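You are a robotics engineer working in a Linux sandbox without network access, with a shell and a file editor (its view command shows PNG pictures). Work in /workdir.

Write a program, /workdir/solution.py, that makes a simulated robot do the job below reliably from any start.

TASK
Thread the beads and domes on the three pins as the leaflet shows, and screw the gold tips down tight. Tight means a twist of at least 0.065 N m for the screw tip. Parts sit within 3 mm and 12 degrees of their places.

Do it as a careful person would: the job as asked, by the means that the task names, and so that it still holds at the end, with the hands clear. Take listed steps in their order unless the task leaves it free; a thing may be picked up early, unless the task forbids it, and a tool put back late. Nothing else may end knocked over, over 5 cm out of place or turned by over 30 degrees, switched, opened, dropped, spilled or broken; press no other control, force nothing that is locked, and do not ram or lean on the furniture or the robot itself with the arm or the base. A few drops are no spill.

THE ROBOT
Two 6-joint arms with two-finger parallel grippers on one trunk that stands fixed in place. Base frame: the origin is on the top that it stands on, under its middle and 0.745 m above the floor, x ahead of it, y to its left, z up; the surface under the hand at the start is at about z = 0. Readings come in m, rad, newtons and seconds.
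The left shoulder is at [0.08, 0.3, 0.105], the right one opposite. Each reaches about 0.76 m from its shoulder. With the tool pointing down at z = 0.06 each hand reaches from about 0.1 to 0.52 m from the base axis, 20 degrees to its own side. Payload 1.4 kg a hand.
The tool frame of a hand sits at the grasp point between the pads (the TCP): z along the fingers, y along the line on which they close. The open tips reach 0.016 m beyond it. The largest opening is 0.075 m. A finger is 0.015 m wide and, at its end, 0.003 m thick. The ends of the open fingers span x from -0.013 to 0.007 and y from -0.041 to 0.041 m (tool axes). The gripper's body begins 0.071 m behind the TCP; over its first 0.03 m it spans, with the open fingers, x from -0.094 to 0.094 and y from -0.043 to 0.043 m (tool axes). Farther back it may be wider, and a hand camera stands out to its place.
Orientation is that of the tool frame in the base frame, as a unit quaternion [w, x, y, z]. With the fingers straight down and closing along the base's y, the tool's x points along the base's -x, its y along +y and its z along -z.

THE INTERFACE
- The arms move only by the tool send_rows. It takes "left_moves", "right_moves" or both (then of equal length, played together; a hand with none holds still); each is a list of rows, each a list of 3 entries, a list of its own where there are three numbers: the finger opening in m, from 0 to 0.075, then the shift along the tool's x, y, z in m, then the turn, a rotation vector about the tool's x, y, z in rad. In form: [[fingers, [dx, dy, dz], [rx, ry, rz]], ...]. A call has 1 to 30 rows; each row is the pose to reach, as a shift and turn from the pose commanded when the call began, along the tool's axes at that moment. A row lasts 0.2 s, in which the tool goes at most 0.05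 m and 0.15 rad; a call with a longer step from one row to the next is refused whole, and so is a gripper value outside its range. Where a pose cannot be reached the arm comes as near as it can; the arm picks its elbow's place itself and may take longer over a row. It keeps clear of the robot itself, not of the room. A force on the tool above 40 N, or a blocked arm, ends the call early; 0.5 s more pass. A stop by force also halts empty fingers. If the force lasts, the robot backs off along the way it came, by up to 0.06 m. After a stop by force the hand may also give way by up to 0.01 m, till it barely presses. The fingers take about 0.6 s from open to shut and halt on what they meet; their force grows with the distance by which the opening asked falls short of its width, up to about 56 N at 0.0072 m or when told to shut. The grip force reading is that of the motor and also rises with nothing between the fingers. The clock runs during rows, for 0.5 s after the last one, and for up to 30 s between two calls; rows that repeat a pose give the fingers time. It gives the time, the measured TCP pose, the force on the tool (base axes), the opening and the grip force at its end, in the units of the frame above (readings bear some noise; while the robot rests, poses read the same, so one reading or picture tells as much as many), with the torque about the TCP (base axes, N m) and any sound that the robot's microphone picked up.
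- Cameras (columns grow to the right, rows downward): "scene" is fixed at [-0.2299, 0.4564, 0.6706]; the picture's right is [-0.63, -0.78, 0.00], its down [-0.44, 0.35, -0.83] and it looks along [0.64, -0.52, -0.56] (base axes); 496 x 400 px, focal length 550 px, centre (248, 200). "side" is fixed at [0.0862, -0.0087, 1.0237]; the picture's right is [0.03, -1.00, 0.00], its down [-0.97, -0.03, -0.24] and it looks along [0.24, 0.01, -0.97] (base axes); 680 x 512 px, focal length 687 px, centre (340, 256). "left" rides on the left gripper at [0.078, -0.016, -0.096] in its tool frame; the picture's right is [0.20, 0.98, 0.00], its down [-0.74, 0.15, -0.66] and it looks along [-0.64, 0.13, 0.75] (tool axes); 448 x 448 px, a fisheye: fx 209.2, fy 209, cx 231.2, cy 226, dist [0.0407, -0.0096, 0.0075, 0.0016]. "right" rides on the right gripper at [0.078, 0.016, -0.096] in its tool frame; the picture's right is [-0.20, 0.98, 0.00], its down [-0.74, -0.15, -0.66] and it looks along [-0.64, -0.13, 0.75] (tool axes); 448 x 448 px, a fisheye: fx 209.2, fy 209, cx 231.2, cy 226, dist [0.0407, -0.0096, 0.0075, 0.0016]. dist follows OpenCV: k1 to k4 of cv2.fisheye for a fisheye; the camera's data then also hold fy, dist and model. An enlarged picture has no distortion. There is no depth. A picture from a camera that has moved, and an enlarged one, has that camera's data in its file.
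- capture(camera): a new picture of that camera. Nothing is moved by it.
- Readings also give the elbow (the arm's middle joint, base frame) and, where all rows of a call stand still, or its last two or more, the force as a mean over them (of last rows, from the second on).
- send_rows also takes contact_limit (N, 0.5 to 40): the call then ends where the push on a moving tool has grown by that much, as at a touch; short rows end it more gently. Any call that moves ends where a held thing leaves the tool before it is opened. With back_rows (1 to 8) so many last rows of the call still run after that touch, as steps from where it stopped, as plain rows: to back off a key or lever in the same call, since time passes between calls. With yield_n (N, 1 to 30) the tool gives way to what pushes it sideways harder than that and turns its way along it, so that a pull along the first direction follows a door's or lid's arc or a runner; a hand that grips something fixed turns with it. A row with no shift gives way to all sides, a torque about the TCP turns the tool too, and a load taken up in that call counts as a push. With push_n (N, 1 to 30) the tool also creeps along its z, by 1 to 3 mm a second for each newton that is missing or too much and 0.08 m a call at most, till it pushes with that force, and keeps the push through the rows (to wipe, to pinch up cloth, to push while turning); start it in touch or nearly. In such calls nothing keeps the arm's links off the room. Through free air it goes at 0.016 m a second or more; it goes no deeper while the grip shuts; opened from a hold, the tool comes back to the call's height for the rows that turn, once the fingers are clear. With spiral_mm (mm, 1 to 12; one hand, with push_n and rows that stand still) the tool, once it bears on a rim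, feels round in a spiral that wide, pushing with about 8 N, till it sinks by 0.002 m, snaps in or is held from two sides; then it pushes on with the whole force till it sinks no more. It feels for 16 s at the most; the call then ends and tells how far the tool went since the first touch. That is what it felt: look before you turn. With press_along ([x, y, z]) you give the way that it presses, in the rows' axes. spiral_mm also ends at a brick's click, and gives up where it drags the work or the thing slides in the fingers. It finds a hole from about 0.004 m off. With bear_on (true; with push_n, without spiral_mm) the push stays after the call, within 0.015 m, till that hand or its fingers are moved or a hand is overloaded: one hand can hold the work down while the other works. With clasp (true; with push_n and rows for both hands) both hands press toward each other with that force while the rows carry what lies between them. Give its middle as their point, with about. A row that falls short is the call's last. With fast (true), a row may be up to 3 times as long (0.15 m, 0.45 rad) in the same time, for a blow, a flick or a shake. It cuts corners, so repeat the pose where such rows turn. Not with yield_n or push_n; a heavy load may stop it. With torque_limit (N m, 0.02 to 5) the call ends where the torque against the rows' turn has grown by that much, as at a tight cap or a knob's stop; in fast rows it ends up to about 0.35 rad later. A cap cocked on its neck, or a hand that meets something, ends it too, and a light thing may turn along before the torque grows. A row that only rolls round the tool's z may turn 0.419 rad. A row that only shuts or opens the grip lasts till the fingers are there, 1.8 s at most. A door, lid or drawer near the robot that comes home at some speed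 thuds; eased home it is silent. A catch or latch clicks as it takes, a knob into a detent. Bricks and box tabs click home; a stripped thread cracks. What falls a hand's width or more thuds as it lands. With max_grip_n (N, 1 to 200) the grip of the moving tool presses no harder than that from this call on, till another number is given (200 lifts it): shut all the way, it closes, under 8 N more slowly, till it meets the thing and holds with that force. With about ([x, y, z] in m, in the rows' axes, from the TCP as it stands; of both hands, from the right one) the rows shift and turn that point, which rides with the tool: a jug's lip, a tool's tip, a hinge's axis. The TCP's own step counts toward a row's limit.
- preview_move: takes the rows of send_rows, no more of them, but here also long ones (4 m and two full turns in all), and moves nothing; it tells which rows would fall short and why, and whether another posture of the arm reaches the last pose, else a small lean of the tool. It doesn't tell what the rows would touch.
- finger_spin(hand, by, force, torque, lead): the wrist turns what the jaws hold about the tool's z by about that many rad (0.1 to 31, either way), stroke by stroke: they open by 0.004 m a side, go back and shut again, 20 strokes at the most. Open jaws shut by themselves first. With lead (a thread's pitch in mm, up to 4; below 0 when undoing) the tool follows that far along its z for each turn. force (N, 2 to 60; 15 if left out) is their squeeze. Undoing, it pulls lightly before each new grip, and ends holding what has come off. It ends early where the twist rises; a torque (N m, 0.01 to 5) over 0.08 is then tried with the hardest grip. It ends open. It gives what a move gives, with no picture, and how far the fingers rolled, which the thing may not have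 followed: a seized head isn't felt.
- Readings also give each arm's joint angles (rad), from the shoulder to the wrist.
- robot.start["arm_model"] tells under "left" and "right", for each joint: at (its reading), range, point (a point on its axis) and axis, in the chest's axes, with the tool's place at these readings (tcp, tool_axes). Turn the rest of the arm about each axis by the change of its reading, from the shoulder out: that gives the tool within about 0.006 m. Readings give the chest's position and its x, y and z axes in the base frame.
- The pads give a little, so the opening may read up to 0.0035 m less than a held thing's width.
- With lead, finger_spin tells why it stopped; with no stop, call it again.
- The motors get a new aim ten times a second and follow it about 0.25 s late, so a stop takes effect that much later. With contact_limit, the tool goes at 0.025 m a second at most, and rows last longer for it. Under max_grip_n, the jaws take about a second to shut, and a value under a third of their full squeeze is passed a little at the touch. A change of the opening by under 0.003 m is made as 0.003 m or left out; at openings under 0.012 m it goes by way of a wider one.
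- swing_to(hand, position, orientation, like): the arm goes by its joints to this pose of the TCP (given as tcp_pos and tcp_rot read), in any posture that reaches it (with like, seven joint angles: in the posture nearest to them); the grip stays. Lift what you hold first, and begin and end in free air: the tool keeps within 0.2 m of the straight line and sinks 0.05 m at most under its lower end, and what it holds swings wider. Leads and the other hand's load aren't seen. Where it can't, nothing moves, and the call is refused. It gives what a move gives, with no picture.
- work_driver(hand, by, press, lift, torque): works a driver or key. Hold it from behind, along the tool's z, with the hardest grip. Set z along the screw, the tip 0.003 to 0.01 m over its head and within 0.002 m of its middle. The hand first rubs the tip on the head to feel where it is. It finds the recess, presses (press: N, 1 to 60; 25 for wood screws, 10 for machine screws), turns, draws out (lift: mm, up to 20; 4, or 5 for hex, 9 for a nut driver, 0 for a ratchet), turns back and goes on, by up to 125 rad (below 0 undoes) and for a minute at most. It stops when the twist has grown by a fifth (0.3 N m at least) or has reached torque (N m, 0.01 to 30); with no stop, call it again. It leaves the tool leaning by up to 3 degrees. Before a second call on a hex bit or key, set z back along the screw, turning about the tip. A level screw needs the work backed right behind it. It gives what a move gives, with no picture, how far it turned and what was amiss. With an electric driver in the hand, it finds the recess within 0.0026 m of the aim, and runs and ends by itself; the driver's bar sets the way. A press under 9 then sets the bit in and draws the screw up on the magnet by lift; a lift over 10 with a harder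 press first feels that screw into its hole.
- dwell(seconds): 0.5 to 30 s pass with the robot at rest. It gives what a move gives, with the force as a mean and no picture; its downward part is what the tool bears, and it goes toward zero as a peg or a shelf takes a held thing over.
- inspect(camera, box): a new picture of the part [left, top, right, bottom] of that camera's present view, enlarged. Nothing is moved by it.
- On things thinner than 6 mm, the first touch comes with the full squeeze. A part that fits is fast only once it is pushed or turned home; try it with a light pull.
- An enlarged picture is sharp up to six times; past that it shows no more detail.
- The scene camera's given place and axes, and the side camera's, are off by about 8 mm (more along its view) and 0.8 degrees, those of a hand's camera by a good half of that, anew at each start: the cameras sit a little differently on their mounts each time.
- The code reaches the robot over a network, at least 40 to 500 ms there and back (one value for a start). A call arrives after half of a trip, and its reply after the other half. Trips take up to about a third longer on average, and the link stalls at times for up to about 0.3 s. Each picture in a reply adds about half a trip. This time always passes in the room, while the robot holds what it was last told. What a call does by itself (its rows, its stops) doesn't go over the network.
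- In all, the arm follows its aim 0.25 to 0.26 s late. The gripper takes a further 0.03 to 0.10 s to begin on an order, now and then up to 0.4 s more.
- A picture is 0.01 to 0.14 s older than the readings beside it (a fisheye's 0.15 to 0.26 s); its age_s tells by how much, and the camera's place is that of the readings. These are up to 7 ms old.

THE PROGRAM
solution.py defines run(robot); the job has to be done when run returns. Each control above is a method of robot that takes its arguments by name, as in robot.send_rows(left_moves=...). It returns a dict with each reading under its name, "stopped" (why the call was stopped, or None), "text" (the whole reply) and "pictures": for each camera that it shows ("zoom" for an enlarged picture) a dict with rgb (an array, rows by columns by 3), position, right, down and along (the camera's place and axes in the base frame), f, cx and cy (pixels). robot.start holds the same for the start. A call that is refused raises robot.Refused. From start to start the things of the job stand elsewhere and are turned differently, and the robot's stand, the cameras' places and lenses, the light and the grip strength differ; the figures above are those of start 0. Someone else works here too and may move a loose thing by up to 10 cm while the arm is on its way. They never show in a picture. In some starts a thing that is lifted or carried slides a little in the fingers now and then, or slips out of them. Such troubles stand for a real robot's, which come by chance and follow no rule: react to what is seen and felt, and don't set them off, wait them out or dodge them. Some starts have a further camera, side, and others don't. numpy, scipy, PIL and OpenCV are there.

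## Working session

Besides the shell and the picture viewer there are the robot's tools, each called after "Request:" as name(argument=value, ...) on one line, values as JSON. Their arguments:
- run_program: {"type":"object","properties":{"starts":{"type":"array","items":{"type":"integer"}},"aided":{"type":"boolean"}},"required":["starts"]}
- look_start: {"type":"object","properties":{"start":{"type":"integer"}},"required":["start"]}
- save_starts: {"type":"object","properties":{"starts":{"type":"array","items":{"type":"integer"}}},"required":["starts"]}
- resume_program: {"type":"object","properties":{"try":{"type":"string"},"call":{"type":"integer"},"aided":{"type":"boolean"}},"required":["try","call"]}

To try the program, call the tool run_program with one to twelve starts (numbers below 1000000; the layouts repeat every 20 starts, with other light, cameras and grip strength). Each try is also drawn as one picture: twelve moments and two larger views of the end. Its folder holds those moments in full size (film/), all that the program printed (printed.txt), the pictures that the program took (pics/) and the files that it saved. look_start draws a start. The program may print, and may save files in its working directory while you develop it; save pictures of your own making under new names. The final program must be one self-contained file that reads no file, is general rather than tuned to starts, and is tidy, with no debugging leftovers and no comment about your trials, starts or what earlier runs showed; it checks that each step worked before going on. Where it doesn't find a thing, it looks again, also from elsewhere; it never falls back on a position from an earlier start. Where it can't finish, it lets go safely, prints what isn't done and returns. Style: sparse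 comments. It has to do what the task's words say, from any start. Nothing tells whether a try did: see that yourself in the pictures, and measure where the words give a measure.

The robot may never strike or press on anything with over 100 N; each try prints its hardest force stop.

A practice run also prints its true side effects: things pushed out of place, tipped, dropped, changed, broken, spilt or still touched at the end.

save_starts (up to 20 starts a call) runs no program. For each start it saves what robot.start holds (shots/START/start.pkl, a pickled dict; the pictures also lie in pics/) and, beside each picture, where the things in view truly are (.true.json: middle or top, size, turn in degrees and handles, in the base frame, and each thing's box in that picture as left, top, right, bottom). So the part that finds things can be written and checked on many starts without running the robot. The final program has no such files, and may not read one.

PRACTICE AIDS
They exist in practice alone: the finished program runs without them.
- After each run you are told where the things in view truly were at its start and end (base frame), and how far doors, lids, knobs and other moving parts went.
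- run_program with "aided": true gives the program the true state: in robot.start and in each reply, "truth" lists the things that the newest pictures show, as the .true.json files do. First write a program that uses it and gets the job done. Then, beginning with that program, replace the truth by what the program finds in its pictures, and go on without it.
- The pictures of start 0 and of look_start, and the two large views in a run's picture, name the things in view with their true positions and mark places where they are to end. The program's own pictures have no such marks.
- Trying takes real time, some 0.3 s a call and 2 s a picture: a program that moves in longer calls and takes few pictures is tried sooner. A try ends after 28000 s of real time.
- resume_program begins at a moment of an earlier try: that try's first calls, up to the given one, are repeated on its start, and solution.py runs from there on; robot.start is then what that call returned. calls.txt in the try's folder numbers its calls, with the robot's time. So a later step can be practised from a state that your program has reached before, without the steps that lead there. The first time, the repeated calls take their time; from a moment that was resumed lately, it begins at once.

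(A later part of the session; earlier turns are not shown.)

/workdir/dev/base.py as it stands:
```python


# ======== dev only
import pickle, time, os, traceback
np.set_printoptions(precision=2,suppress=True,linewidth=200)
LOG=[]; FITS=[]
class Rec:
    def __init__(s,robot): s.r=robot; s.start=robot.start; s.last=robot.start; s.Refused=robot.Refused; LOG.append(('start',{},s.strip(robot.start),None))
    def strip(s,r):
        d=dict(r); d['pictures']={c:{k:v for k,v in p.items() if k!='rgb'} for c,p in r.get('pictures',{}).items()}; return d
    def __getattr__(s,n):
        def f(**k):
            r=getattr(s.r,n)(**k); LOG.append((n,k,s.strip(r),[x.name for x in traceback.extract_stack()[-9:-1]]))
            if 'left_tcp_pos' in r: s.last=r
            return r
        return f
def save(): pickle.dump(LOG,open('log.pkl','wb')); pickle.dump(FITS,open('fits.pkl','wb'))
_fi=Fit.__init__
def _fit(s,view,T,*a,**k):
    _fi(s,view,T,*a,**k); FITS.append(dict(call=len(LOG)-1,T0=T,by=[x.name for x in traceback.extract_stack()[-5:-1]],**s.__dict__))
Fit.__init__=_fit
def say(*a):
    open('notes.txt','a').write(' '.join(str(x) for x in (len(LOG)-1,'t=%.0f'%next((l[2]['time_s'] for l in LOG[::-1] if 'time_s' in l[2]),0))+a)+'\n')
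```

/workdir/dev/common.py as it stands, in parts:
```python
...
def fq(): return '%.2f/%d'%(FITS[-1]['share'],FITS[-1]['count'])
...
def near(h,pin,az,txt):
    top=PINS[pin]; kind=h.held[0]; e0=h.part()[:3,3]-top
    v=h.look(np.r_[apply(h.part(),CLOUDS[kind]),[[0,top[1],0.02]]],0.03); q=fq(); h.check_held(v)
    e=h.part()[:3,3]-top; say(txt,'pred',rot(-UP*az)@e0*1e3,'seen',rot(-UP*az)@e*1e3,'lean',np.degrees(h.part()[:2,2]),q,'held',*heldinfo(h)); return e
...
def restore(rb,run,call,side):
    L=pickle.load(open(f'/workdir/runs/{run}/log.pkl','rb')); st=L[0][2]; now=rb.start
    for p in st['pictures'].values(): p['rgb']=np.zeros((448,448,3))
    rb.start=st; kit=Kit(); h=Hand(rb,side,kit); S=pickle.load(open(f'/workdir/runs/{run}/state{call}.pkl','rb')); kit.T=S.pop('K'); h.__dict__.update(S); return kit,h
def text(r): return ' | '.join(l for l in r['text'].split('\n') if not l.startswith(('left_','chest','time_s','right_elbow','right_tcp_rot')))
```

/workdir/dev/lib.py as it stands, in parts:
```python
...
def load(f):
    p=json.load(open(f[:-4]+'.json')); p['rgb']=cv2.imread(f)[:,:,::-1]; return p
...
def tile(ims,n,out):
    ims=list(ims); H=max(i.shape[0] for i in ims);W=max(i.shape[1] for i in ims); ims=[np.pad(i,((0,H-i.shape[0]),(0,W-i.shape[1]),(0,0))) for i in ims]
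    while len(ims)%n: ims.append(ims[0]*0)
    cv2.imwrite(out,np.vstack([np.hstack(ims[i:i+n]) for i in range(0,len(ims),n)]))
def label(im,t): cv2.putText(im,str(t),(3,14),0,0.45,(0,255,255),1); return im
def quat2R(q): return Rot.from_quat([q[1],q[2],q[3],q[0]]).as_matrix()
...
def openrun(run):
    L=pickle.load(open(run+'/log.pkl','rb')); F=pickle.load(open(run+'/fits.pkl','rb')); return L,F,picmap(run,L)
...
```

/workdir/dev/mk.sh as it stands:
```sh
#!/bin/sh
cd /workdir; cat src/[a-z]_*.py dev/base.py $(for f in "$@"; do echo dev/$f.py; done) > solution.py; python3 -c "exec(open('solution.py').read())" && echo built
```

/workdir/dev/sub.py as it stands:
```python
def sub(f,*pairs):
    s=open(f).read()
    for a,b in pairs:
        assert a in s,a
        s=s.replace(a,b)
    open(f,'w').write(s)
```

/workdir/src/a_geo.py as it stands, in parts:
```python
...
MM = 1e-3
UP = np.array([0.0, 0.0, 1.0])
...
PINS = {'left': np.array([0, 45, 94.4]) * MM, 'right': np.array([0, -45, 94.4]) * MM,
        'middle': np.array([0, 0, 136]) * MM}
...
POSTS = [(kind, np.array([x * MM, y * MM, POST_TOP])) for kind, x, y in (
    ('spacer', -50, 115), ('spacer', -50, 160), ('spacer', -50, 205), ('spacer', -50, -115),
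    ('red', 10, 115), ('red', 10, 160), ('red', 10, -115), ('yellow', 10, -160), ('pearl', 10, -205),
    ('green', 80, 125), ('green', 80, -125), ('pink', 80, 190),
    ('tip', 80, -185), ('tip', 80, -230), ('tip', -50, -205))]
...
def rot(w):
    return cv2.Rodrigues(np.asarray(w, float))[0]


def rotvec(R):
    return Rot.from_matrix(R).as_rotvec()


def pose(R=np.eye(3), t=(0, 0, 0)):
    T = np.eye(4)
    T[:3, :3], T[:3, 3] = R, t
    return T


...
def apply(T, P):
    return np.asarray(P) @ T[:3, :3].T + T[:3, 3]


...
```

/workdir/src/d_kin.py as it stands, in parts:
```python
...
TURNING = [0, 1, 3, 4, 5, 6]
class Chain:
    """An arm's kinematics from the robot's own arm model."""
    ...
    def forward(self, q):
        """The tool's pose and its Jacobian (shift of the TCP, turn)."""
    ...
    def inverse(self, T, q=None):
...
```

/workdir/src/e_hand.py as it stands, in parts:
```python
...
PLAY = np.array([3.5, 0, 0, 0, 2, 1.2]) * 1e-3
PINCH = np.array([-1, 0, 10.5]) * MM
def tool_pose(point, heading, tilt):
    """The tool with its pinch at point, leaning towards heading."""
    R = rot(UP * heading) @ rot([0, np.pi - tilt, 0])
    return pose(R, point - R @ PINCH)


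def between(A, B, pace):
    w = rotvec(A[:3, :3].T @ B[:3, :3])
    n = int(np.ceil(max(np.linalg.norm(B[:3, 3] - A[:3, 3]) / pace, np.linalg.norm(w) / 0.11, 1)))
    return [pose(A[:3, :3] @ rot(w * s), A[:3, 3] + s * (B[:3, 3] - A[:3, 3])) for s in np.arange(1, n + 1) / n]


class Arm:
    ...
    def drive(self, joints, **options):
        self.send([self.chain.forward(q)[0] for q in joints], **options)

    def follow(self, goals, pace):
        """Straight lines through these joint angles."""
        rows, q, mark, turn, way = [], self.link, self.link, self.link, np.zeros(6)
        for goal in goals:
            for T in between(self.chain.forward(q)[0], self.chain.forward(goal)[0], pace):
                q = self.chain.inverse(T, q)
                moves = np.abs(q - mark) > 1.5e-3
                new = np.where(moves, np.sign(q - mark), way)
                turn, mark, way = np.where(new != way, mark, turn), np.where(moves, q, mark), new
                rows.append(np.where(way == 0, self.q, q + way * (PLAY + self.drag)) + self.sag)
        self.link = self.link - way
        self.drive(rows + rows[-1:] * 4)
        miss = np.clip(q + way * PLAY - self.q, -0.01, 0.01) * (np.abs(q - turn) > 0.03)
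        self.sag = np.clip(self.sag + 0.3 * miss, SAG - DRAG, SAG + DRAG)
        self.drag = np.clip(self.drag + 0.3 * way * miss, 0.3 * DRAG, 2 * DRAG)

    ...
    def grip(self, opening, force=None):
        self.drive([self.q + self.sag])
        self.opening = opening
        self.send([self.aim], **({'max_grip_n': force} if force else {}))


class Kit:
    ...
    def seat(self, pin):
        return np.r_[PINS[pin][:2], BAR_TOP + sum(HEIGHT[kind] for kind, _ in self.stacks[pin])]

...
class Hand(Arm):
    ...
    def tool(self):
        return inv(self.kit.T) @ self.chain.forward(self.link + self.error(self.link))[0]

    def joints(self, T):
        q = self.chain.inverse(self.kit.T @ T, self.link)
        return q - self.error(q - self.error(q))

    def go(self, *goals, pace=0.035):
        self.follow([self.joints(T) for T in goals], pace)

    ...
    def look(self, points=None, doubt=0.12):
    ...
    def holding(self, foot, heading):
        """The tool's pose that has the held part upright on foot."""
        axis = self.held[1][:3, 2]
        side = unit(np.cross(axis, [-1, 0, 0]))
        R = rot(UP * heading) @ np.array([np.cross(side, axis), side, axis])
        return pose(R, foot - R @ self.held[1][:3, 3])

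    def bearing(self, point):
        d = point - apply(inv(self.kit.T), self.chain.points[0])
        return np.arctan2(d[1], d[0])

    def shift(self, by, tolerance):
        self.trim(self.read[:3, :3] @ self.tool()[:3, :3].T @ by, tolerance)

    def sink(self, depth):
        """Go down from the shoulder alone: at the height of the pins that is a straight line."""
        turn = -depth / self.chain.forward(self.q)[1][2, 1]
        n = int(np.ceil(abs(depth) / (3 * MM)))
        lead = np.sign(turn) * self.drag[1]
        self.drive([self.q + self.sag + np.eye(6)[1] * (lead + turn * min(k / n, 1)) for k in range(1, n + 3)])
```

```bash
cd /workdir && cat dev/t13.py; cat > dev/t16.py <<'E'
exec(open('dev/lib.py').read())
L,F,PM=openrun('runs/013_start0'); h='right'
ch=Chain(L[0][2],h)
def rd(r): return pose(quat2R(r[h+'_tcp_rot']),r[h+'_tcp_pos'])
aim=rd(L[0][2]); X=[];Y=[]
for i,(n,k,r,st) in enumerate(L):
    if n=='swing_to' and k['hand']==h: aim=pose(quat2R(k['orientation']),k['position'])
    elif n=='send_rows' and h+'_moves' in k:
        m=k[h+'_moves'][-1]; aim=aim@pose(rot(m[2]),m[1])
    else: continue
    q=ch.inverse(rd(r),np.array(r[h+'_joint angles'])[TURNING]); c=ch.inverse(aim,q); J=ch.forward(q)[1]
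    X.append(c-q); Y.append(J.T@np.r_[r.get(h+'_mean force',r[h+'_wrist_force']),r[h+'_wrist_torque']])
X=np.array(X);Y=np.array(Y)
for j in range(6):
    p=np.polyfit(X[:,j],Y[:,j],1); print(j+1,p,np.std(Y[:,j]),np.std(Y[:,j]-np.polyval(p,X[:,j])),np.percentile(X[:,j]*1e3,[5,50,95]))
E
python3 dev/t16.py; python3 dev/t13.py runs/013_start0 right 200 300
```

```text
exec(open('/workdir/dev/lib.py').read())
np.set_printoptions(precision=1,suppress=True,linewidth=220,floatmode='fixed',formatter={'float':lambda x:'%5.1f'%x})
run=sys.argv[1]; L,F,PM=openrun(run); h=sys.argv[2]; lo,hi=int(sys.argv[3]),int(sys.argv[4]); C=Chain(L[0][2],h) if 'arm_model' in L[0][2] else None
def cam(p): return pose(Rot.from_matrix(np.array([p['right'],p['down'],p['along']]).T).as_matrix(),p['position'])
def tcp(r): return pose(quat2R(r[h+'_tcp_rot']),r[h+'_tcp_pos'])
D=[]; last=tcp(L[0][2]); aim=last
for i,(n,k,r,by) in enumerate(L):
    if n=='swing_to' and k['hand']==h: aim=pose(quat2R(k['orientation']),k['position'])
    if n in('capture','inspect') and k['camera']==h: D.append((inv(cam(list(r['pictures'].values())[0]))@last)[:3,3]*1e3)
    if h+'_tcp_pos' in r:
        q0=C.inverse(last); last=tcp(r); q1=C.inverse(last)
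        if n=='dwell' and np.abs(q1-q0).max()>1e-4 and lo<=i<=hi: print(i,'dwell',(q1-q0)*1e3)
    if n=='send_rows' and h+'_moves' in k:
        Ts=[aim@pose(rot(m[2]),m[1]) for m in k[h+'_moves']]; aim=Ts[-1]
        if ('trim' in by or 'sink' in by) and lo<=i<=hi: print(i,'trim' if 'trim' in by else 'sink','first',(C.inverse(Ts[0])-q0)[[1,3,4]]*1e3,'last',(C.inverse(aim)-q0)[[1,3,4]]*1e3,'moved',(q1-q0)*1e3,np.array(r[h+'_wrist_force']))
D=np.array(D); print(np.round(D.std(0),2).tolist(),np.round(np.abs(D-D.mean(0)).max(0),2).tolist())
1 [-32.07  -0.01] 0.2040240201752035 0.1786075012352207 [-7.06 -2.65  4.41]
2 [-10.11   0.13] 0.5753123425063268 0.5613614986392556 [-24.16  -1.47  19.22]
3 [-68.43   0.18] 1.0350644059153986 0.6708218326759322 [-22.21  -1.56  18.63]
4 [44.89  0.24] 0.6909936654152568 0.5941009834595858 [-14.52  -0.19  13.91]
5 [ 0.51 -0.02] 0.09051016606536681 0.09045298001181977 [-11.94  -0.28   9.64]
6 [-5.28  0.  ] 0.04909097690771062 0.03844028340969723 [-11.24   0.02   7.56]
209 trim first [ -3.4  20.6  25.6] last [ -3.4   7.2  11.7] moved [  1.9   0.8   0.3   4.9   5.2   1.4] [ -1.2  -1.1  -0.7]
210 trim first [ -3.4 -25.3  20.9] last [ -3.4 -10.6   6.5] moved [ -0.0  -1.4   1.5  -2.3   0.5  -0.8] [  1.1   1.0   1.2]
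211 trim first [ -3.4 -24.2  21.3] last [ -3.4  -9.8   6.0] moved [  0.5   2.4  -2.9  -0.9   3.1   1.8] [  2.5   0.3   0.4]
212 trim first [ -3.4  18.2 -25.3] last [ -3.4   6.7  -9.9] moved [ -1.4  -0.0   0.2   0.5  -5.3  -2.1] [ -0.4  -0.7  -1.4]
213 trim first [ -3.4  18.5  -0.1] last [ -3.4   6.0  -0.1] moved [ -0.4  -1.3   2.9   3.6   2.8   1.6] [ -0.1  -0.2  -0.5]
214 trim first [ -3.4 -27.9  -0.1] last [ -3.4 -13.3  -0.1] moved [ -1.0  -0.7   0.5  -5.1  -3.4  -2.8] [ -0.4  -0.2  -0.3]
223 sink first [ 24.8  -2.0  -0.1] last [ 49.7  -2.0  -0.1] moved [  0.2  18.3  -3.3   2.5   0.8   1.3] [ -5.2  -4.6   1.7]
225 dwell [ -0.1  17.7   2.5  -2.6   0.3  -0.8]
235 dwell [ -0.0   0.0  -0.4   0.4  -0.0  -0.0]
242 dwell [  0.1  -1.8   2.8  -3.0   0.3   0.1]
266 trim first [ -3.4  27.1 -25.1] last [ -3.4  14.1 -10.4] moved [ -1.3   0.2   2.3   7.6  -7.9  -2.7] [ -3.0  -1.6  -2.4]
267 trim first [ -3.4 -20.1  24.2] last [ -3.4  -4.1  10.2] moved [  0.4   0.9  -1.4  -2.6   3.2   0.2] [ -1.8  -1.2  -1.3]
268 trim first [ -3.4  20.2  22.0] last [ -3.4   8.3   7.0] moved [ -0.6   0.3  -1.1   8.5   3.7  -0.3] [ -2.2  -2.7  -1.7]
269 trim first [ -3.4 -23.0  -0.1] last [ -3.4  -7.6  -0.1] moved [ -0.3  -2.6   3.6  -3.7  -1.4  -0.8] [ -3.1  -2.4  -2.3]
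270 trim first [ -3.4 -23.3  -0.1] last [ -3.4  -7.2  -0.1] moved [  1.3   1.8  -3.6  -4.6   0.2   1.4] [  1.3   0.5   0.8]
271 trim first [ -3.4  18.0  -0.1] last [ -3.4   9.0  -0.1] moved [ -0.5  -1.1   3.0   5.1   1.8  -0.7] [ -0.5   0.2  -1.0]
272 trim first [ -3.4 -23.2 -22.9] last [ -3.4  -7.2 -10.4] moved [ -1.4   1.5  -2.1  -0.5  -3.8   1.4] [ -0.3   0.2  -0.3]
273 trim first [ -3.4 -22.7 -19.7] last [ -3.4  -4.7  -6.6] moved [  0.5  -0.0  -0.1  -4.4  -0.6  -0.1] [ -1.4  -0.8  -2.1]
282 trim first [ -3.4  14.8 -21.2] last [ -3.4   8.1  -7.3] moved [  0.3   0.8  -1.1   1.6  -2.6  -1.4] [  0.0  -0.4  -0.3]
291 sink first [ 24.5   2.4  -0.1] last [ 39.7   2.4  -0.1] moved [  0.6  12.8   3.2  -2.7   2.0   1.0] [ -6.3  -3.5  -0.5]
[0.12, 0.14, 0.11] [0.37, 0.3, 0.22]
```

```bash
cd /workdir && python3 - <<'E'
exec(open('dev/sub.py').read())
sub('src/e_hand.py',
('''    def follow(self, goals, pace):
        """Straight lines through these joint angles."""''','''    def follow(self, goals, pace, load=0.0, **options):
        """Straight lines through these joint angles; load is added to the aim of each joint."""'''),
("q + way * (PLAY + self.drag)) + self.sag)","q + way * (PLAY + self.drag)) + self.sag + load)"),
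("self.drive(rows + rows[-1:] * 4)","self.drive(rows + rows[-1:] * 4, **options)"),
('''        self.drive([self.q + self.sag + np.eye(6)[1] * (lead + turn * min(k / n, 1)) for k in range(1, n + 3)])
''','''        self.drive([self.q + self.sag + np.eye(6)[1] * (lead + turn * min(k / n, 1)) for k in range(1, n + 5)])

    def twist(self, centre, angle, drop=0.0, **options):
        """Turn the tool clockwise about an upright axis."""
        error, T, goals = self.error(self.link), self.tool(), [self.link]
        n = int(np.ceil(abs(angle) / 0.105))
        for s in np.arange(1, n + 1) / n:
            R = rot(-UP * angle * s)
            goal = self.kit.T @ pose(R, centre - R @ centre - UP * drop * s) @ T
            goals.append(self.chain.inverse(goal, goals[-1] + error) - error)
        self.follow(goals[1:], 0.035, **options)
'''))
E
cat >> dev/common.py <<'E'
def tru(names=('screw tip','lumba bar')):
    r=next(l[2] for l in LOG[::-1] if l[2].get('truth'))
    return ' '.join('%s%s yaw %s tilt %s z %s'%(t['name'][:5],t['centre'][:2],t['yaw'],t['tilt'],t['foot_top_z'][0]) for t in r['truth'] if t['name'] in names and t['centre'][2]>0.06)
def ft(h): r=h.robot.last; return 'F %s M %s'%(r.get(h.side+'_mean force',r[h.side+'_wrist_force']),r[h.side+'_wrist_torque'])
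def dump(h): pickle.dump({k:v for k,v in h.__dict__.items() if k not in('robot','kit','chain','lens')}|dict(K=h.kit.T),open(f'state{len(LOG)-1}.pkl','wb'))
E
cat > dev/e9.py <<'E'
def run(robot):
    rb=Rec(robot)
    try:
        kit,h=restore(rb,'013_start0',299,'right'); pin='right'; top=PINS[pin]; az=h.bearing(top)
        for i in (3,6,10): kit.stacks[pin].append((POSTS[i][0],kit.seat(pin)))
        kit.waiting=[p for i,p in enumerate(POSTS) if i not in(3,6,10,12)]
        h.go(pose(t=UP*0.015)@h.tool(),pace=0.005); near(h,pin,az,'up')
        h.go(h.holding(top+UP*0.004,az),pace=0.005)
        for k in range(5):
            e=near(h,pin,az,'near')
            if np.hypot(*e[:2])<0.6*MM and e[2]<7*MM: break
            h.shift(np.r_[-e[:2],np.clip(e[2],2*MM,5*MM)-e[2]],0.35*MM)
        say(ft(h))
        for d in (e[2]*1e3+7,8):
            h.sink(d*MM); say(ft(h)); near(h,pin,az,'sunk'); say(tru())
        dump(h)
        def see(t):
            h.look(np.array([top+UP*0.025,top-UP*0.06]),0.05); T=h.tool(); a=np.arctan2(-T[1,0],-T[0,0])
            say(t,'head %.2f'%a,'pinch',rot(-UP*a)@(apply(T,PINCH)-top)*1e3,'w %.1f'%(h.width*1e3),fq(),ft(h),tru()); return a
        h.twist(top,1.2,0.3*MM,load=np.eye(6)[1]*0.012); a=see('turned')
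        for k in range(4):
            h.grip(0.022); h.held=None; see('open')
            h.twist(top,-1.8); a=see('back')
            for _ in range(3):
                e=top+UP*3.5*MM-apply(h.tool(),PINCH)
                if np.abs(e).max()<1.8*MM: break
                h.shift(e,0.6*MM); see('trim')
            h.grip(0,12); see('shut')
            try: h.twist(top,1.8,0.3*MM,torque_limit=0.1)
            except Trouble as t: say(t)
            see('turned'); dump(h)
    except Exception: say(traceback.format_exc())
    save()
E
dev/mk.sh common e9
```

```text
built
```

Request:
resume_program(try="013_start0", call=299, aided=true)

```text
start 0: the program ran to its end; ended at 364 s after 67 calls; force stops 0; side effects: lb tip0 is still touched; picture: runs/015_start0/film.png
truly, at the start (base frame, m): spacer bead middle [0.298, 0.088, 0.023], turned -86.0 degrees; silk bead middle [0.357, 0.092, 0.028], turned -86.0 degrees; small dome middle [0.427, 0.107, 0.027], turned -86.0 degrees; spacer bead middle [0.294, 0.133, 0.023], turned -86.0 degrees; silk bead middle [0.354, 0.137, 0.028], turned -86.0 degrees; small dome middle [0.444, -0.142, 0.027], turned -86.0 degrees; spacer bead middle [0.291, 0.178, 0.023], turned -86.0 degrees; silk bead middle [0.377, -0.182, 0.028], turned -86.0 degrees; pearl bead middle [0.38, -0.227, 0.026], turned -86.0 degrees; silk bead middle [0.374, -0.137, 0.028], turned -86.0 degrees; spacer bead middle [0.314, -0.142, 0.023], turned -86.0 degrees; large dome middle [0.422, 0.172, 0.028], turned -86.0 degrees; screw tip middle [0.449, -0.202, 0.03], turned -86.0 degrees; screw tip middle [0.452, -0.247, 0.03], turned -86.0 degrees; screw tip middle [0.32, -0.231, 0.03], turned -86.0 degrees; orange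 t-shirt middle [0.347, 0.417, 0.032], its own corners (two of the hem, then the upper outer ends) [[0.269, 0.407, 0.001], [0.34, 0.42, 0.001], [0.403, 0.322, 0.001], [0.287, 0.489, 0.001]], the middle of its top edge [0.433, 0.4, 0.005], 20% lying open
truly, at the end (base frame, m): spacer bead middle [0.298, 0.088, 0.023], turned -86.0 degrees; silk bead middle [0.357, 0.092, 0.028], turned -86.0 degrees; small dome middle [0.427, 0.107, 0.027], turned -86.0 degrees; spacer bead middle [0.294, 0.133, 0.023], turned -86.0 degrees; silk bead middle [0.354, 0.137, 0.028], turned -86.0 degrees; small dome middle [0.357, -0.071, 0.08], turned -74.0 degrees; spacer bead middle [0.291, 0.178, 0.023], turned -86.0 degrees; silk bead middle [0.377, -0.182, 0.028], turned -86.0 degrees; pearl bead middle [0.38, -0.227, 0.026], turned -86.0 degrees; silk bead middle [0.358, -0.07, 0.063], turned -77.0 degrees; spacer bead middle [0.358, -0.069, 0.051], turned -79.0 degrees; large dome middle [0.422, 0.172, 0.028], turned -86.0 degrees; screw tip middle [0.357, -0.072, 0.101], turned 180.0 degrees; screw tip middle [0.452, -0.247, 0.03], turned -86.0 degrees; screw tip middle [0.32, -0.231, 0.03], turned -86.0 degrees; lumba bar middle [0.354, -0.026, 0.08], turned -86.0 degrees
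```

```bash
cd /workdir && cat runs/015_start0/notes.txt | cut -c1-330; rm -f viz/a.png; python3 - <<'E'
exec(open('dev/lib.py').read())
fs=sorted(glob.glob('runs/015_start0/pics/*.png'))
print(len(fs))
tile([label(cv2.resize(cv2.imread(f),(330,330)),f[-12:]) for f in fs[-16:]],4,'viz/a.png')
E
```

```text
2 t=272 up pred [-0.19 -0.11 16.81] seen [-0.77 -1.8  18.03] lean [5.73 3.01] 0.79/221 held [-1.09 -0.12  1.83] [-12.14   0.29] w 12.5 0.88/52
4 t=274 near pred [-1.84 -1.67  2.95] seen [-3.47 -2.54  0.78] lean [1.04 0.55] 0.80/197 held [-1.03 -0.14  1.83] [-12.97   0.34] w 12.5 0.95/55
7 t=277 near pred [0.42 0.26 0.7 ] seen [0.2  0.34 1.08] lean [ 1.  -0.7] 0.82/243 held [-1.03 -0.13  1.83] [-13.09   0.23] w 12.5 0.91/52
7 t=277 F [-0.6, -0.3, -2.4] M [0.02, -0.04, 0.04]
8 t=279 F [-2.64, -1.44, 0.88] M [-0.04, -0.02, 0.0]
9 t=279 sunk pred [-0.36  0.34 -5.46] seen [ 0.44 -0.46 -4.75] lean [ 2.18 -0.14] 0.68/161 held [-1.02 -0.13  1.91] [-12.84   0.3 ] w 12.5 0.92/55
9 t=279 screw[0.359, -0.069] yaw -63.0 tilt 1 z 0.09 lumba[0.355, -0.023] yaw -86.0 tilt 1 z 0.016
10 t=282 F [-5.6, -3.76, 1.68] M [-0.03, -0.03, 0.03]
11 t=282 sunk pred [ 1.47 -0.47 -5.6 ] seen [ 0.55 -0.36 -4.86] lean [2.36 0.14] 0.75/181 held [-1.05 -0.09  1.84] [-13.83   0.3 ] w 12.5 0.92/57
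11 t=282 screw[0.36, -0.068] yaw -63.0 tilt 1 z 0.09 lumba[0.356, -0.023] yaw -86.0 tilt 1 z 0.015
13 t=286 turned head -0.62 pinch [0.23 0.11 3.88] w 12.5 0.71/144 F [-5.8, -3.86, -1.05] M [0.02, 0.0, 0.1] screw[0.359, -0.069] yaw -132.0 tilt 1 z 0.09 lumba[0.356, -0.023] yaw -86.0 tilt 1 z 0.016
16 t=288 open head -0.61 pinch [-0.3  -0.43  5.52] w 21.6 0.74/157 F [1.57, 1.86, 1.27] M [-0.02, 0.01, 0.02] screw[0.359, -0.068] yaw -132.0 tilt 0 z 0.09 lumba[0.356, -0.023] yaw -86.0 tilt 0 z 0.016
18 t=293 back head 1.17 pinch [-2.89 -2.83  5.28] w 21.6 0.70/138 F [-5.57, -4.95, -2.95] M [-0.03, -0.07, -0.06] screw[0.359, -0.068] yaw -132.0 tilt 0 z 0.09 lumba[0.356, -0.023] yaw -86.0 tilt 0 z 0.016
22 t=297 trim head 1.17 pinch [ 0.68 -0.46  2.34] w 21.6 0.67/132 F [-1.5, -0.6, -0.9] M [0.0, -0.02, -0.02] screw[0.359, -0.068] yaw -132.0 tilt 0 z 0.09 lumba[0.356, -0.023] yaw -86.0 tilt 0 z 0.016
25 t=300 shut head 1.17 pinch [ 0.7  -0.64  2.36] w 12.5 0.73/148 F [2.2, 1.72, 1.27] M [-0.02, 0.04, -0.02] screw[0.359, -0.068] yaw -131.0 tilt 0 z 0.09 lumba[0.356, -0.023] yaw -86.0 tilt 0 z 0.016
27 t=306 turned head -0.64 pinch [0.11 0.15 3.49] w 12.5 0.66/136 F [4.88, 4.4, 2.55] M [-0.03, 0.1, 0.05] screw[0.358, -0.069] yaw 125.0 tilt 2 z 0.09 lumba[0.355, -0.024] yaw -86.0 tilt 2 z 0.016
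30 t=308 open head -0.63 pinch [-0.25 -1.34  4.21] w 21.6 0.71/147 F [0.52, 0.79, -0.16] M [0.02, 0.01, -0.04] screw[0.359, -0.068] yaw 125.0 tilt 0 z 0.09 lumba[0.356, -0.023] yaw -86.0 tilt 0 z 0.016
32 t=313 back head 1.16 pinch [ 0.6  -4.02  3.86] w 21.6 0.70/144 F [-6.02, -4.99, -3.26] M [-0.04, -0.05, -0.09] screw[0.359, -0.068] yaw 125.0 tilt 0 z 0.09 lumba[0.356, -0.023] yaw -86.0 tilt 0 z 0.016
35 t=316 trim head 1.16 pinch [ 0.15 -0.52  3.95] w 21.6 0.71/146 F [-0.5, 0.9, 0.6] M [0.0, -0.04, 0.03] screw[0.359, -0.068] yaw 125.0 tilt 0 z 0.09 lumba[0.356, -0.023] yaw -86.0 tilt 0 z 0.016
38 t=318 shut head 1.16 pinch [-0.07 -0.55  4.33] w 12.5 0.74/151 F [-2.17, -2.09, -0.53] M [0.01, 0.04, -0.04] screw[0.359, -0.068] yaw 125.0 tilt 0 z 0.09 lumba[0.356, -0.023] yaw -86.0 tilt 0 z 0.016
40 t=324 turned head -0.65 pinch [-1.21 -0.03  6.21] w 12.5 0.65/137 F [3.3, 2.37, 2.4] M [0.01, 0.0, 0.09] screw[0.358, -0.07] yaw 22.0 tilt 2 z 0.089 lumba[0.355, -0.024] yaw -86.0 tilt 2 z 0.016
43 t=327 open head -0.64 pinch [-0.38 -1.67  5.64] w 21.6 0.74/157 F [1.36, 1.11, 1.37] M [-0.06, 0.05, -0.02] screw[0.359, -0.068] yaw 22.0 tilt 0 z 0.089 lumba[0.356, -0.023] yaw -86.0 tilt 0 z 0.016
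45 t=332 back head 1.15 pinch [ 0.33 -4.09  6.55] w 21.6 0.67/141 F [-5.99, -4.97, -3.32] M [-0.03, -0.1, -0.06] screw[0.359, -0.068] yaw 22.0 tilt 0 z 0.089 lumba[0.356, -0.023] yaw -86.0 tilt 0 z 0.016
49 t=336 trim head 1.15 pinch [-0.32  0.15  4.74] w 21.6 0.70/146 F [-0.7, -0.6, -0.8] M [-0.02, 0.01, 0.02] screw[0.359, -0.068] yaw 22.0 tilt 0 z 0.089 lumba[0.356, -0.023] yaw -86.0 tilt 0 z 0.016
52 t=338 shut head 1.15 pinch [ 0.23 -0.5   4.17] w 12.8 0.74/133 F [-3.78, -3.33, -1.34] M [0.0, 0.02, -0.02] screw[0.359, -0.068] yaw 23.0 tilt 0 z 0.089 lumba[0.355, -0.023] yaw -86.0 tilt 0 z 0.016
54 t=345 turned head -0.66 pinch [ 0.07 -0.46  4.43] w 12.5 0.51/100 F [4.24, 2.9, 3.09] M [-0.04, -0.02, 0.1] screw[0.358, -0.071] yaw -79.0 tilt 4 z 0.089 lumba[0.355, -0.025] yaw -86.0 tilt 4 z 0.016
57 t=347 open head -0.65 pinch [ 0.42 -3.24  5.72] w 21.6 0.74/163 F [-0.95, -0.69, -0.46] M [0.03, 0.0, 0.03] screw[0.359, -0.068] yaw -79.0 tilt 0 z 0.089 lumba[0.355, -0.023] yaw -86.0 tilt 0 z 0.016
59 t=352 back head 1.15 pinch [ 1.73 -4.21  6.78] w 21.6 0.70/158 F [-6.47, -5.47, -3.55] M [-0.05, -0.07, -0.04] screw[0.359, -0.068] yaw -79.0 tilt 0 z 0.089 lumba[0.355, -0.023] yaw -86.0 tilt 0 z 0.016
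62 t=355 trim head 1.15 pinch [0.27 0.39 2.53] w 21.6 0.68/147 F [-3.0, -2.2, -1.8] M [0.01, -0.05, 0.0] screw[0.359, -0.068] yaw -79.0 tilt 0 z 0.089 lumba[0.355, -0.023] yaw -86.0 tilt 0 z 0.016
65 t=357 shut head 1.15 pinch [ 0.69 -0.32  2.15] w 13.2 0.71/136 F [-0.17, -0.44, -0.03] M [-0.04, 0.0, -0.05] screw[0.359, -0.068] yaw -79.0 tilt 0 z 0.089 lumba[0.355, -0.023] yaw -86.0 tilt 0 z 0.016
67 t=364 turned head -0.66 pinch [-0.34 -0.4   3.91] w 13.0 0.54/105 F [5.8, 2.8, 4.36] M [-0.09, 0.15, 0.06] screw[0.357, -0.072] yaw 180.0 tilt 5 z 0.089 lumba[0.354, -0.026] yaw -86.0 tilt 5 z 0.016
26
```

View /workdir/viz/a.png

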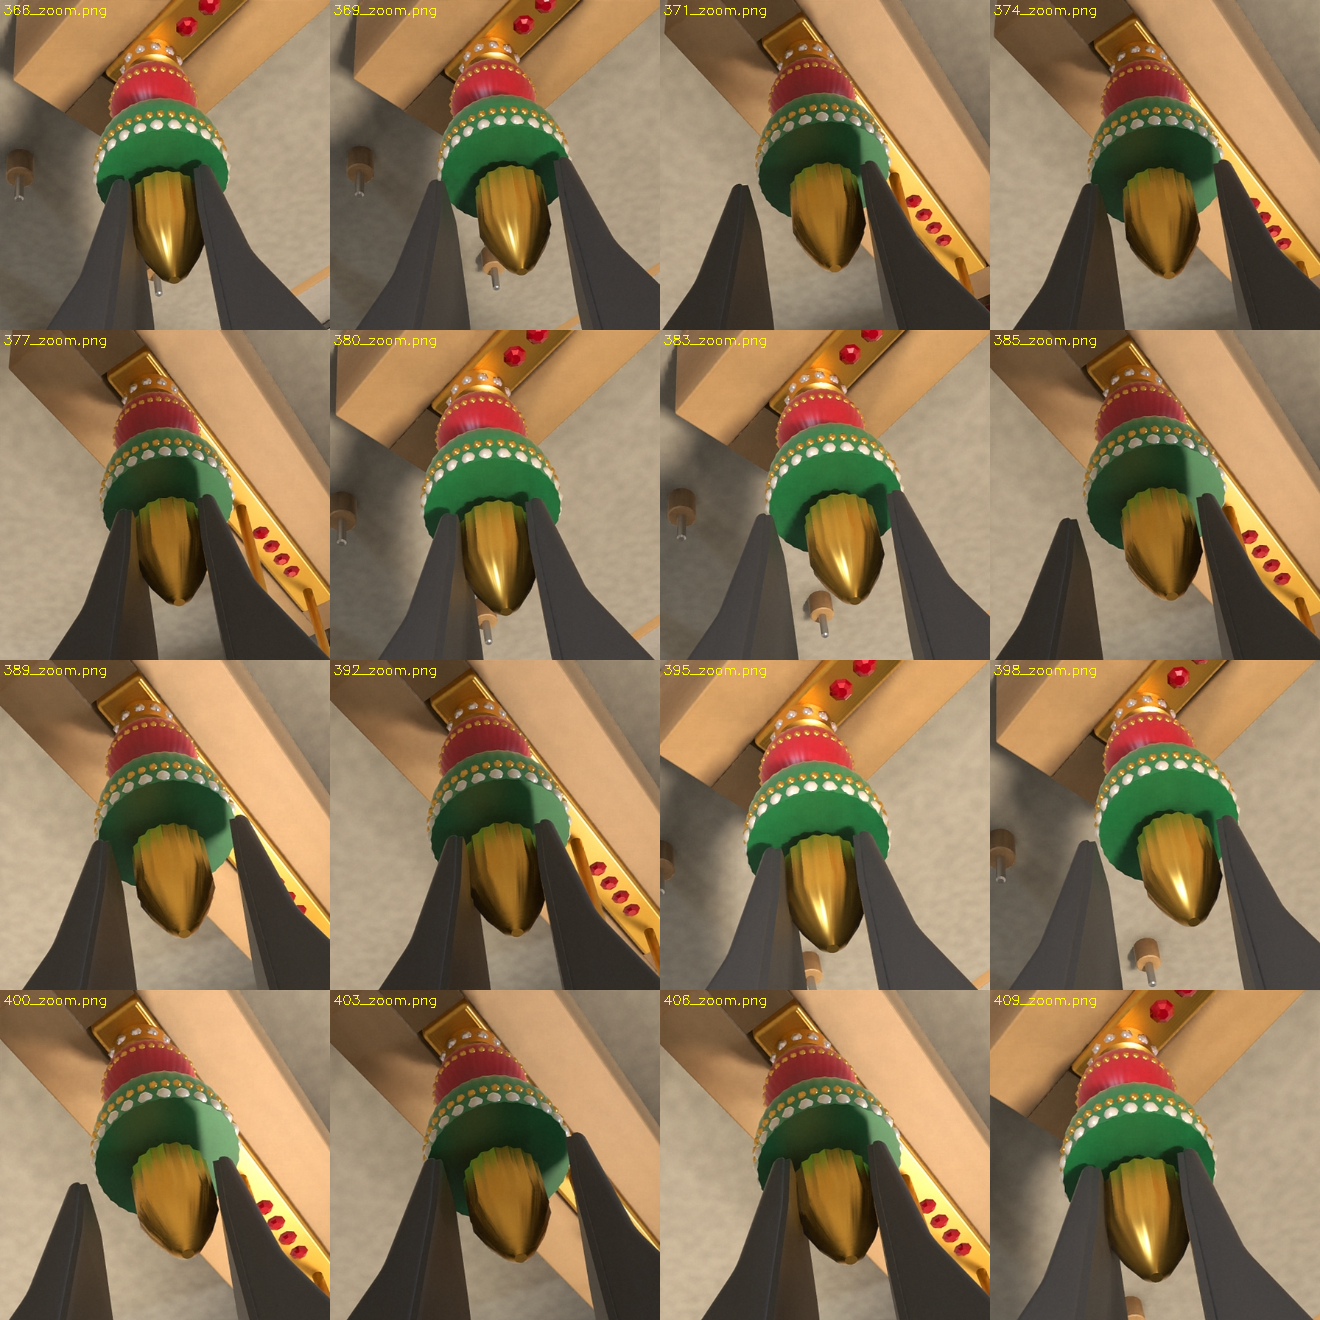

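```bash
cd /workdir && cat > dev/t17.py <<'E'
exec(open('/workdir/dev/lib.py').read())
np.set_printoptions(precision=1,suppress=True,linewidth=220,floatmode='fixed',formatter={'float':lambda x:'%6.1f'%x})
run=sys.argv[1]; L,F,PM=openrun(run); h='right'
C=Chain(pickle.load(open('runs/013_start0/log.pkl','rb'))[0][2],h); S=pickle.load(open('runs/013_start0/state299.pkl','rb'))
def tcp(r): return pose(quat2R(r[h+'_tcp_rot']),r[h+'_tcp_pos'])
last=S['read']; aim=S['aim']; q1=S['q']
for i,(n,k,r,by) in enumerate(L):
    if h+'_tcp_pos' in r:
        q0=q1; last=tcp(r); q1=C.inverse(last,q1)
    if n=='send_rows' and h+'_moves' in k:
        Ts=[aim@pose(rot(m[2]),m[1]) for m in k[h+'_moves']]; aim=Ts[-1]
        if 'twist' in by: print(i,'moved',(q1-q0)*1e3,'aim-q',(C.inverse(aim,q1)-q1)*1e3)
for f in sorted(glob.glob(run+'/state*.pkl'))[-1:]:
    S=pickle.load(open(f,'rb')); print(S['drag']*1e3,S['sag']*1e3)
    for at,e in S['errors'][:26][::-1]: print(at*1e3,e*1e3,(apply(C.forward(at+e)[0],PINCH)-apply(C.forward(at)[0],PINCH))*1e3)
E
python3 dev/t17.py runs/015_start0
```

```text
12 moved [  -5.6   -2.6   -1.4  113.8  211.9 1178.4] aim-q [  -7.5   28.3  -17.1   -0.3   10.2   13.8]
17 moved [  26.5   33.5  -48.2  -32.3 -297.6 -1753.2] aim-q [   7.3   22.6  -25.4   12.8  -13.2  -13.6]
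26 moved [ -36.3  -60.3   81.4   11.0  290.2 1753.8] aim-q [  -7.0  -19.4   12.5   -0.3    7.1    8.0]
31 moved [  36.5   94.4 -135.7   35.5 -279.1 -1750.2] aim-q [   3.5   16.9  -16.5    8.8  -16.0  -13.9]
39 moved [ -50.6 -109.6  152.2  -58.1  258.8 1742.3] aim-q [  -4.8  -16.4   12.5   -1.2    8.8   10.6]
44 moved [  47.9  150.0 -218.7  115.3 -253.7 -1746.2] aim-q [   7.2   15.9  -13.2    4.8  -11.6  -10.6]
53 moved [ -76.6 -176.1  250.6 -153.1  212.3 1721.2] aim-q [  -3.4  -19.5   22.8   -9.9    2.9   14.3]
58 moved [  75.4  226.0 -333.5  216.9 -198.6 -1721.3] aim-q [   6.3   20.4  -19.0    9.9  -11.2  -13.8]
66 moved [ -99.0 -256.0  371.4 -264.0  162.8 1709.7] aim-q [  -1.5  -14.1   21.4  -15.9    1.2   11.2]
[   4.3   17.5   18.9   10.0    7.3   12.4] [   1.7    1.5    1.3   -2.6   -4.5   -0.6]
[ 658.6  469.7 1197.7 1337.5 1552.0  -15.7] [   0.9   39.7  -57.4   55.4    1.1    4.1] [  -1.0   -0.4   -0.0]
[ 659.8  333.5 1452.2 1109.6 1561.7   -6.7] [   1.3   34.0  -39.4   45.6    0.6    3.7] [  -1.8   -0.7   -2.3]
[ 659.8  333.5 1453.5 1093.8 1546.6   -6.1] [   0.8   33.4  -40.1   47.1   -1.0    2.2] [  -1.9   -0.8   -2.1]
[ 659.8  352.0 1452.8 1095.6 1546.6   -6.1] [  -3.3   44.6  -59.1   62.3   -5.5    0.4] [  -0.8   -1.0   -1.2]
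[ 659.8  358.2 1447.4 1096.6 1546.6   -6.0] [  -2.0   26.3  -35.5   43.2   -4.0   -2.8] [  -1.6   -1.5   -0.6]
[ 655.4  355.6 1446.0 1210.4 1755.7 1172.4] [  -1.6   39.4  -50.6   48.1    0.4    4.9] [   0.7   -0.2   -1.4]
[ 654.5  354.6 1444.3 1211.4 1755.7 1172.4] [  -9.2   29.4  -39.1   37.5  -20.8  -15.8] [  -0.4   -0.3   -0.6]
[ 674.4  388.1 1396.2 1179.1 1460.9 -579.0] [  -5.8   47.7  -61.8   64.6   -6.9   -5.7] [  -0.3   -1.8   -1.7]
[ 674.4  393.1 1398.5 1170.9 1438.1 -579.2] [  -5.1   50.2  -63.3   65.4   -4.8   -5.1] [  -0.1   -1.7   -2.2]
[ 674.4  394.7 1395.7 1172.0 1438.1 -579.2] [  -2.9   44.2  -54.4   57.9    1.0   -4.1] [  -0.2   -2.0   -2.3]
[ 640.2  334.4 1477.2 1183.1 1726.7 1173.8] [  -1.5   57.5  -74.6   69.4   -2.6    6.8] [   0.9    0.7   -1.8]
[ 640.2  334.9 1477.7 1182.1 1726.8 1173.8] [  -8.5   30.0  -38.9   38.9  -17.7  -10.6] [  -0.3   -0.5   -0.8]
[ 671.0  429.4 1341.9 1217.6 1451.7 -574.8] [  -3.2   48.4  -62.8   63.3   -3.4   -3.5] [  -0.4   -1.2   -1.8]
[ 671.0  429.9 1339.9 1228.6 1435.3 -574.8] [  -3.5   49.9  -63.6   64.1   -2.5   -3.7] [  -0.2   -1.4   -2.0]
[ 671.0  428.4 1342.8 1225.2 1435.3 -575.3] [  -3.0   44.9  -58.6   60.8   -0.9   -3.7] [  -0.4   -1.7   -1.5]
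[ 624.6  318.8 1495.0 1167.0 1692.0 1165.7] [   1.2   59.6  -82.0   78.1   -1.9   11.3] [   0.3    1.4   -0.6]
[ 624.3  320.0 1494.1 1166.5 1692.0 1166.0] [  -9.1   29.3  -36.4   37.1  -18.5  -10.3] [  -0.3   -0.6   -1.0]
[ 665.2  470.0 1275.4 1281.8 1439.5 -578.2] [   0.6   54.4  -74.6   71.5    6.6    4.4] [  -0.2   -1.2   -1.1]
[ 665.2  479.8 1269.6 1297.1 1422.6 -578.2] [   1.1   52.4  -71.9   70.0    6.9    4.9] [  -0.6   -1.2   -0.9]
[ 665.2  479.2 1270.9 1294.6 1422.6 -578.2] [   2.3   54.8  -73.7   69.9   10.4    3.6] [  -0.1   -1.1   -1.4]
[ 593.6  303.1 1521.4 1141.5 1632.9 1140.9] [   3.6   56.4  -69.7   63.7    2.1   13.5] [   0.8    2.0   -2.5]
[ 593.6  302.3 1523.6 1140.1 1632.9 1141.0] [  -6.8   32.5  -40.8   42.1  -13.6   -5.6] [  -0.2   -0.4   -1.0]
[ 664.3  528.3 1190.1 1357.0 1435.5 -579.8] [   0.8   54.1  -75.9   68.9    5.2    3.3] [  -0.1   -0.7   -0.9]
[ 664.3  541.4 1190.2 1371.4 1418.2 -581.1] [   1.1   53.5  -74.9   68.0    5.8    4.2] [  -0.1   -0.6   -0.7]
[ 664.3  540.0 1191.1 1368.0 1418.2 -581.1] [   1.8   55.9  -76.3   69.0    9.1    3.1] [   0.2   -0.9   -1.3]
[ 568.6  284.1 1562.5 1104.0 1579.2 1126.9] [   4.3   74.9 -101.0   92.5    0.8   16.4] [   1.3    3.0   -1.0]
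```

```bash
cd /workdir && python3 - <<'E'
exec(open('dev/sub.py').read())
s=open('src/e_hand.py').read(); s=s[:s.index('\n    def twist')]; open('src/e_hand.py','w').write(s)
sub('src/e_hand.py',
('''    w = rotvec(A[:3, :3].T @ B[:3, :3])
    n = int(np.ceil(max(np.linalg.norm(B[:3, 3] - A[:3, 3]) / pace, np.linalg.norm(w) / 0.11, 1)))
    return [pose(A[:3, :3] @ rot(w * s), A[:3, 3] + s * (B[:3, 3] - A[:3, 3])) for s in np.arange(1, n + 1) / n]
''','''    w, a, b = rotvec(A[:3, :3].T @ B[:3, :3]), apply(A, PINCH), apply(B, PINCH)
    n = int(np.ceil(max(np.linalg.norm(b - a) / pace, np.linalg.norm(w) / 0.11, 1)))
    return [pose(A[:3, :3] @ rot(w * s), a + s * (b - a)) @ pose(t=-PINCH) for s in np.arange(1, n + 1) / n]
'''))
E
cat > dev/e9.py <<'E'
def run(robot):
    rb=Rec(robot)
    try:
        kit,h=restore(rb,'013_start0',299,'right'); pin='right'; top=PINS[pin]; az=h.bearing(top)
        for i in (3,6,10): kit.stacks[pin].append((POSTS[i][0],kit.seat(pin)))
        kit.waiting=[p for i,p in enumerate(POSTS) if i not in(3,6,10,12)]
        h.go(pose(t=UP*0.015)@h.tool(),pace=0.005); near(h,pin,az,'up')
        h.go(h.holding(top+UP*0.005,az),pace=0.005)
        for k in range(5):
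            e=near(h,pin,az,'near')
            if np.hypot(*e[:2])<0.6*MM and e[2]<7*MM: break
            h.shift(np.r_[-e[:2],np.clip(e[2],2*MM,5*MM)-e[2]],0.35*MM)
        h.sink(e[2]+8*MM); say(ft(h)); near(h,pin,az,'sunk'); say(tru())
        p=kit.seat(pin)+UP*11*MM
        def see(t):
            h.look(doubt=0.05); T=h.tool(); a=np.arctan2(-T[1,0],-T[0,0]); e=apply(T,PINCH)-p
            say(t,'pinch',rot(-UP*a)@e*1e3,'lean %.1f'%np.degrees(T[2,1]),'w %.1f'%(h.width*1e3),fq(),tru(('screw tip',))); return e
        a0,a1=az+0.6,az-1.4
        h.go(tool_pose(p,a1,0.2),) ; see('turned')
        limits=[(0.1,15),(0.1,15),(0.15,30),(0.2,40),(0.3,200),(0.5,200)]; n=0
        for k in range(30):
            h.grip(0.024); h.held=None
            if k<2: see('open')
            h.go(tool_pose(p,a0,0.2)); e=see('back')
            for _ in range(3):
                if np.abs(e).max()<2*MM: break
                h.shift(-e,0.6*MM); e=see('trim')
            h.grip(0,limits[n][1]); q0=h.q[5]; t0=rb.last['time_s']; m0=ft(h)
            try: h.follow([h.joints(tool_pose(p,a1,0.2))],0.035,torque_limit=limits[n][0]); say('free %.2f'%(h.q[5]-q0),'%.1fs'%(rb.last['time_s']-t0),ft(h))
            except Trouble as t:
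                say(limits[n],'turned %.2f'%(h.q[5]-q0),m0,text(rb.last)); see('stopped'); dump(h); n+=1
                if n==len(limits): break
        h.grip(0.03); h.go(pose(t=UP*0.03)@h.tool(),pace=0.01); see('end')
    except Exception: say(traceback.format_exc())
    save()
E
dev/mk.sh common e9
```

```text
built
```

Request:
resume_program(try="013_start0", call=299, aided=true)

```text
start 0: the program ran to its end; ended at 848 s after 280 calls; force stops 0; side effects: none; picture: runs/016_start0/film.png
truly, at the start (base frame, m): spacer bead middle [0.298, 0.088, 0.023], turned -86.0 degrees; silk bead middle [0.357, 0.092, 0.028], turned -86.0 degrees; small dome middle [0.427, 0.107, 0.027], turned -86.0 degrees; spacer bead middle [0.294, 0.133, 0.023], turned -86.0 degrees; silk bead middle [0.354, 0.137, 0.028], turned -86.0 degrees; small dome middle [0.444, -0.142, 0.027], turned -86.0 degrees; spacer bead middle [0.291, 0.178, 0.023], turned -86.0 degrees; silk bead middle [0.377, -0.182, 0.028], turned -86.0 degrees; pearl bead middle [0.38, -0.227, 0.026], turned -86.0 degrees; silk bead middle [0.374, -0.137, 0.028], turned -86.0 degrees; spacer bead middle [0.314, -0.142, 0.023], turned -86.0 degrees; large dome middle [0.422, 0.172, 0.028], turned -86.0 degrees; screw tip middle [0.449, -0.202, 0.03], turned -86.0 degrees; screw tip middle [0.452, -0.247, 0.03], turned -86.0 degrees; screw tip middle [0.32, -0.231, 0.03], turned -86.0 degrees; orange t-shirt middle [0.347, 0.417, 0.032], its own corners (two of the hem, then the upper outer ends) [[0.269, 0.407, 0.001], [0.34, 0.42, 0.001], [0.403, 0.322, 0.001], [0.287, 0.489, 0.001]], the middle of its top edge [0.433, 0.4, 0.005], 20% lying open
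truly, at the end (base frame, m): spacer bead middle [0.298, 0.088, 0.023], turned -86.0 degrees; silk bead middle [0.358, 0.092, 0.028], turned -86.0 degrees; small dome middle [0.427, 0.107, 0.027], turned -86.0 degrees; spacer bead middle [0.294, 0.133, 0.023], turned -86.0 degrees; silk bead middle [0.354, 0.137, 0.028], turned -86.0 degrees; small dome middle [0.359, -0.068, 0.079], turned -9.0 degrees; spacer bead middle [0.291, 0.178, 0.023], turned -86.0 degrees; silk bead middle [0.377, -0.182, 0.028], turned -86.0 degrees; pearl bead middle [0.38, -0.227, 0.026], turned -86.0 degrees; silk bead middle [0.359, -0.068, 0.063], turned -55.0 degrees; spacer bead middle [0.359, -0.068, 0.05], turned -64.0 degrees; large dome middle [0.422, 0.172, 0.028], turned -86.0 degrees; screw tip middle [0.359, -0.068, 0.098], turned -69.0 degrees; screw tip middle [0.452, -0.247, 0.03], turned -86.0 degrees; screw tip middle [0.32, -0.231, 0.03], turned -86.0 degrees; lumba bar middle [0.356, -0.023, 0.076], turned -86.0 degrees
```

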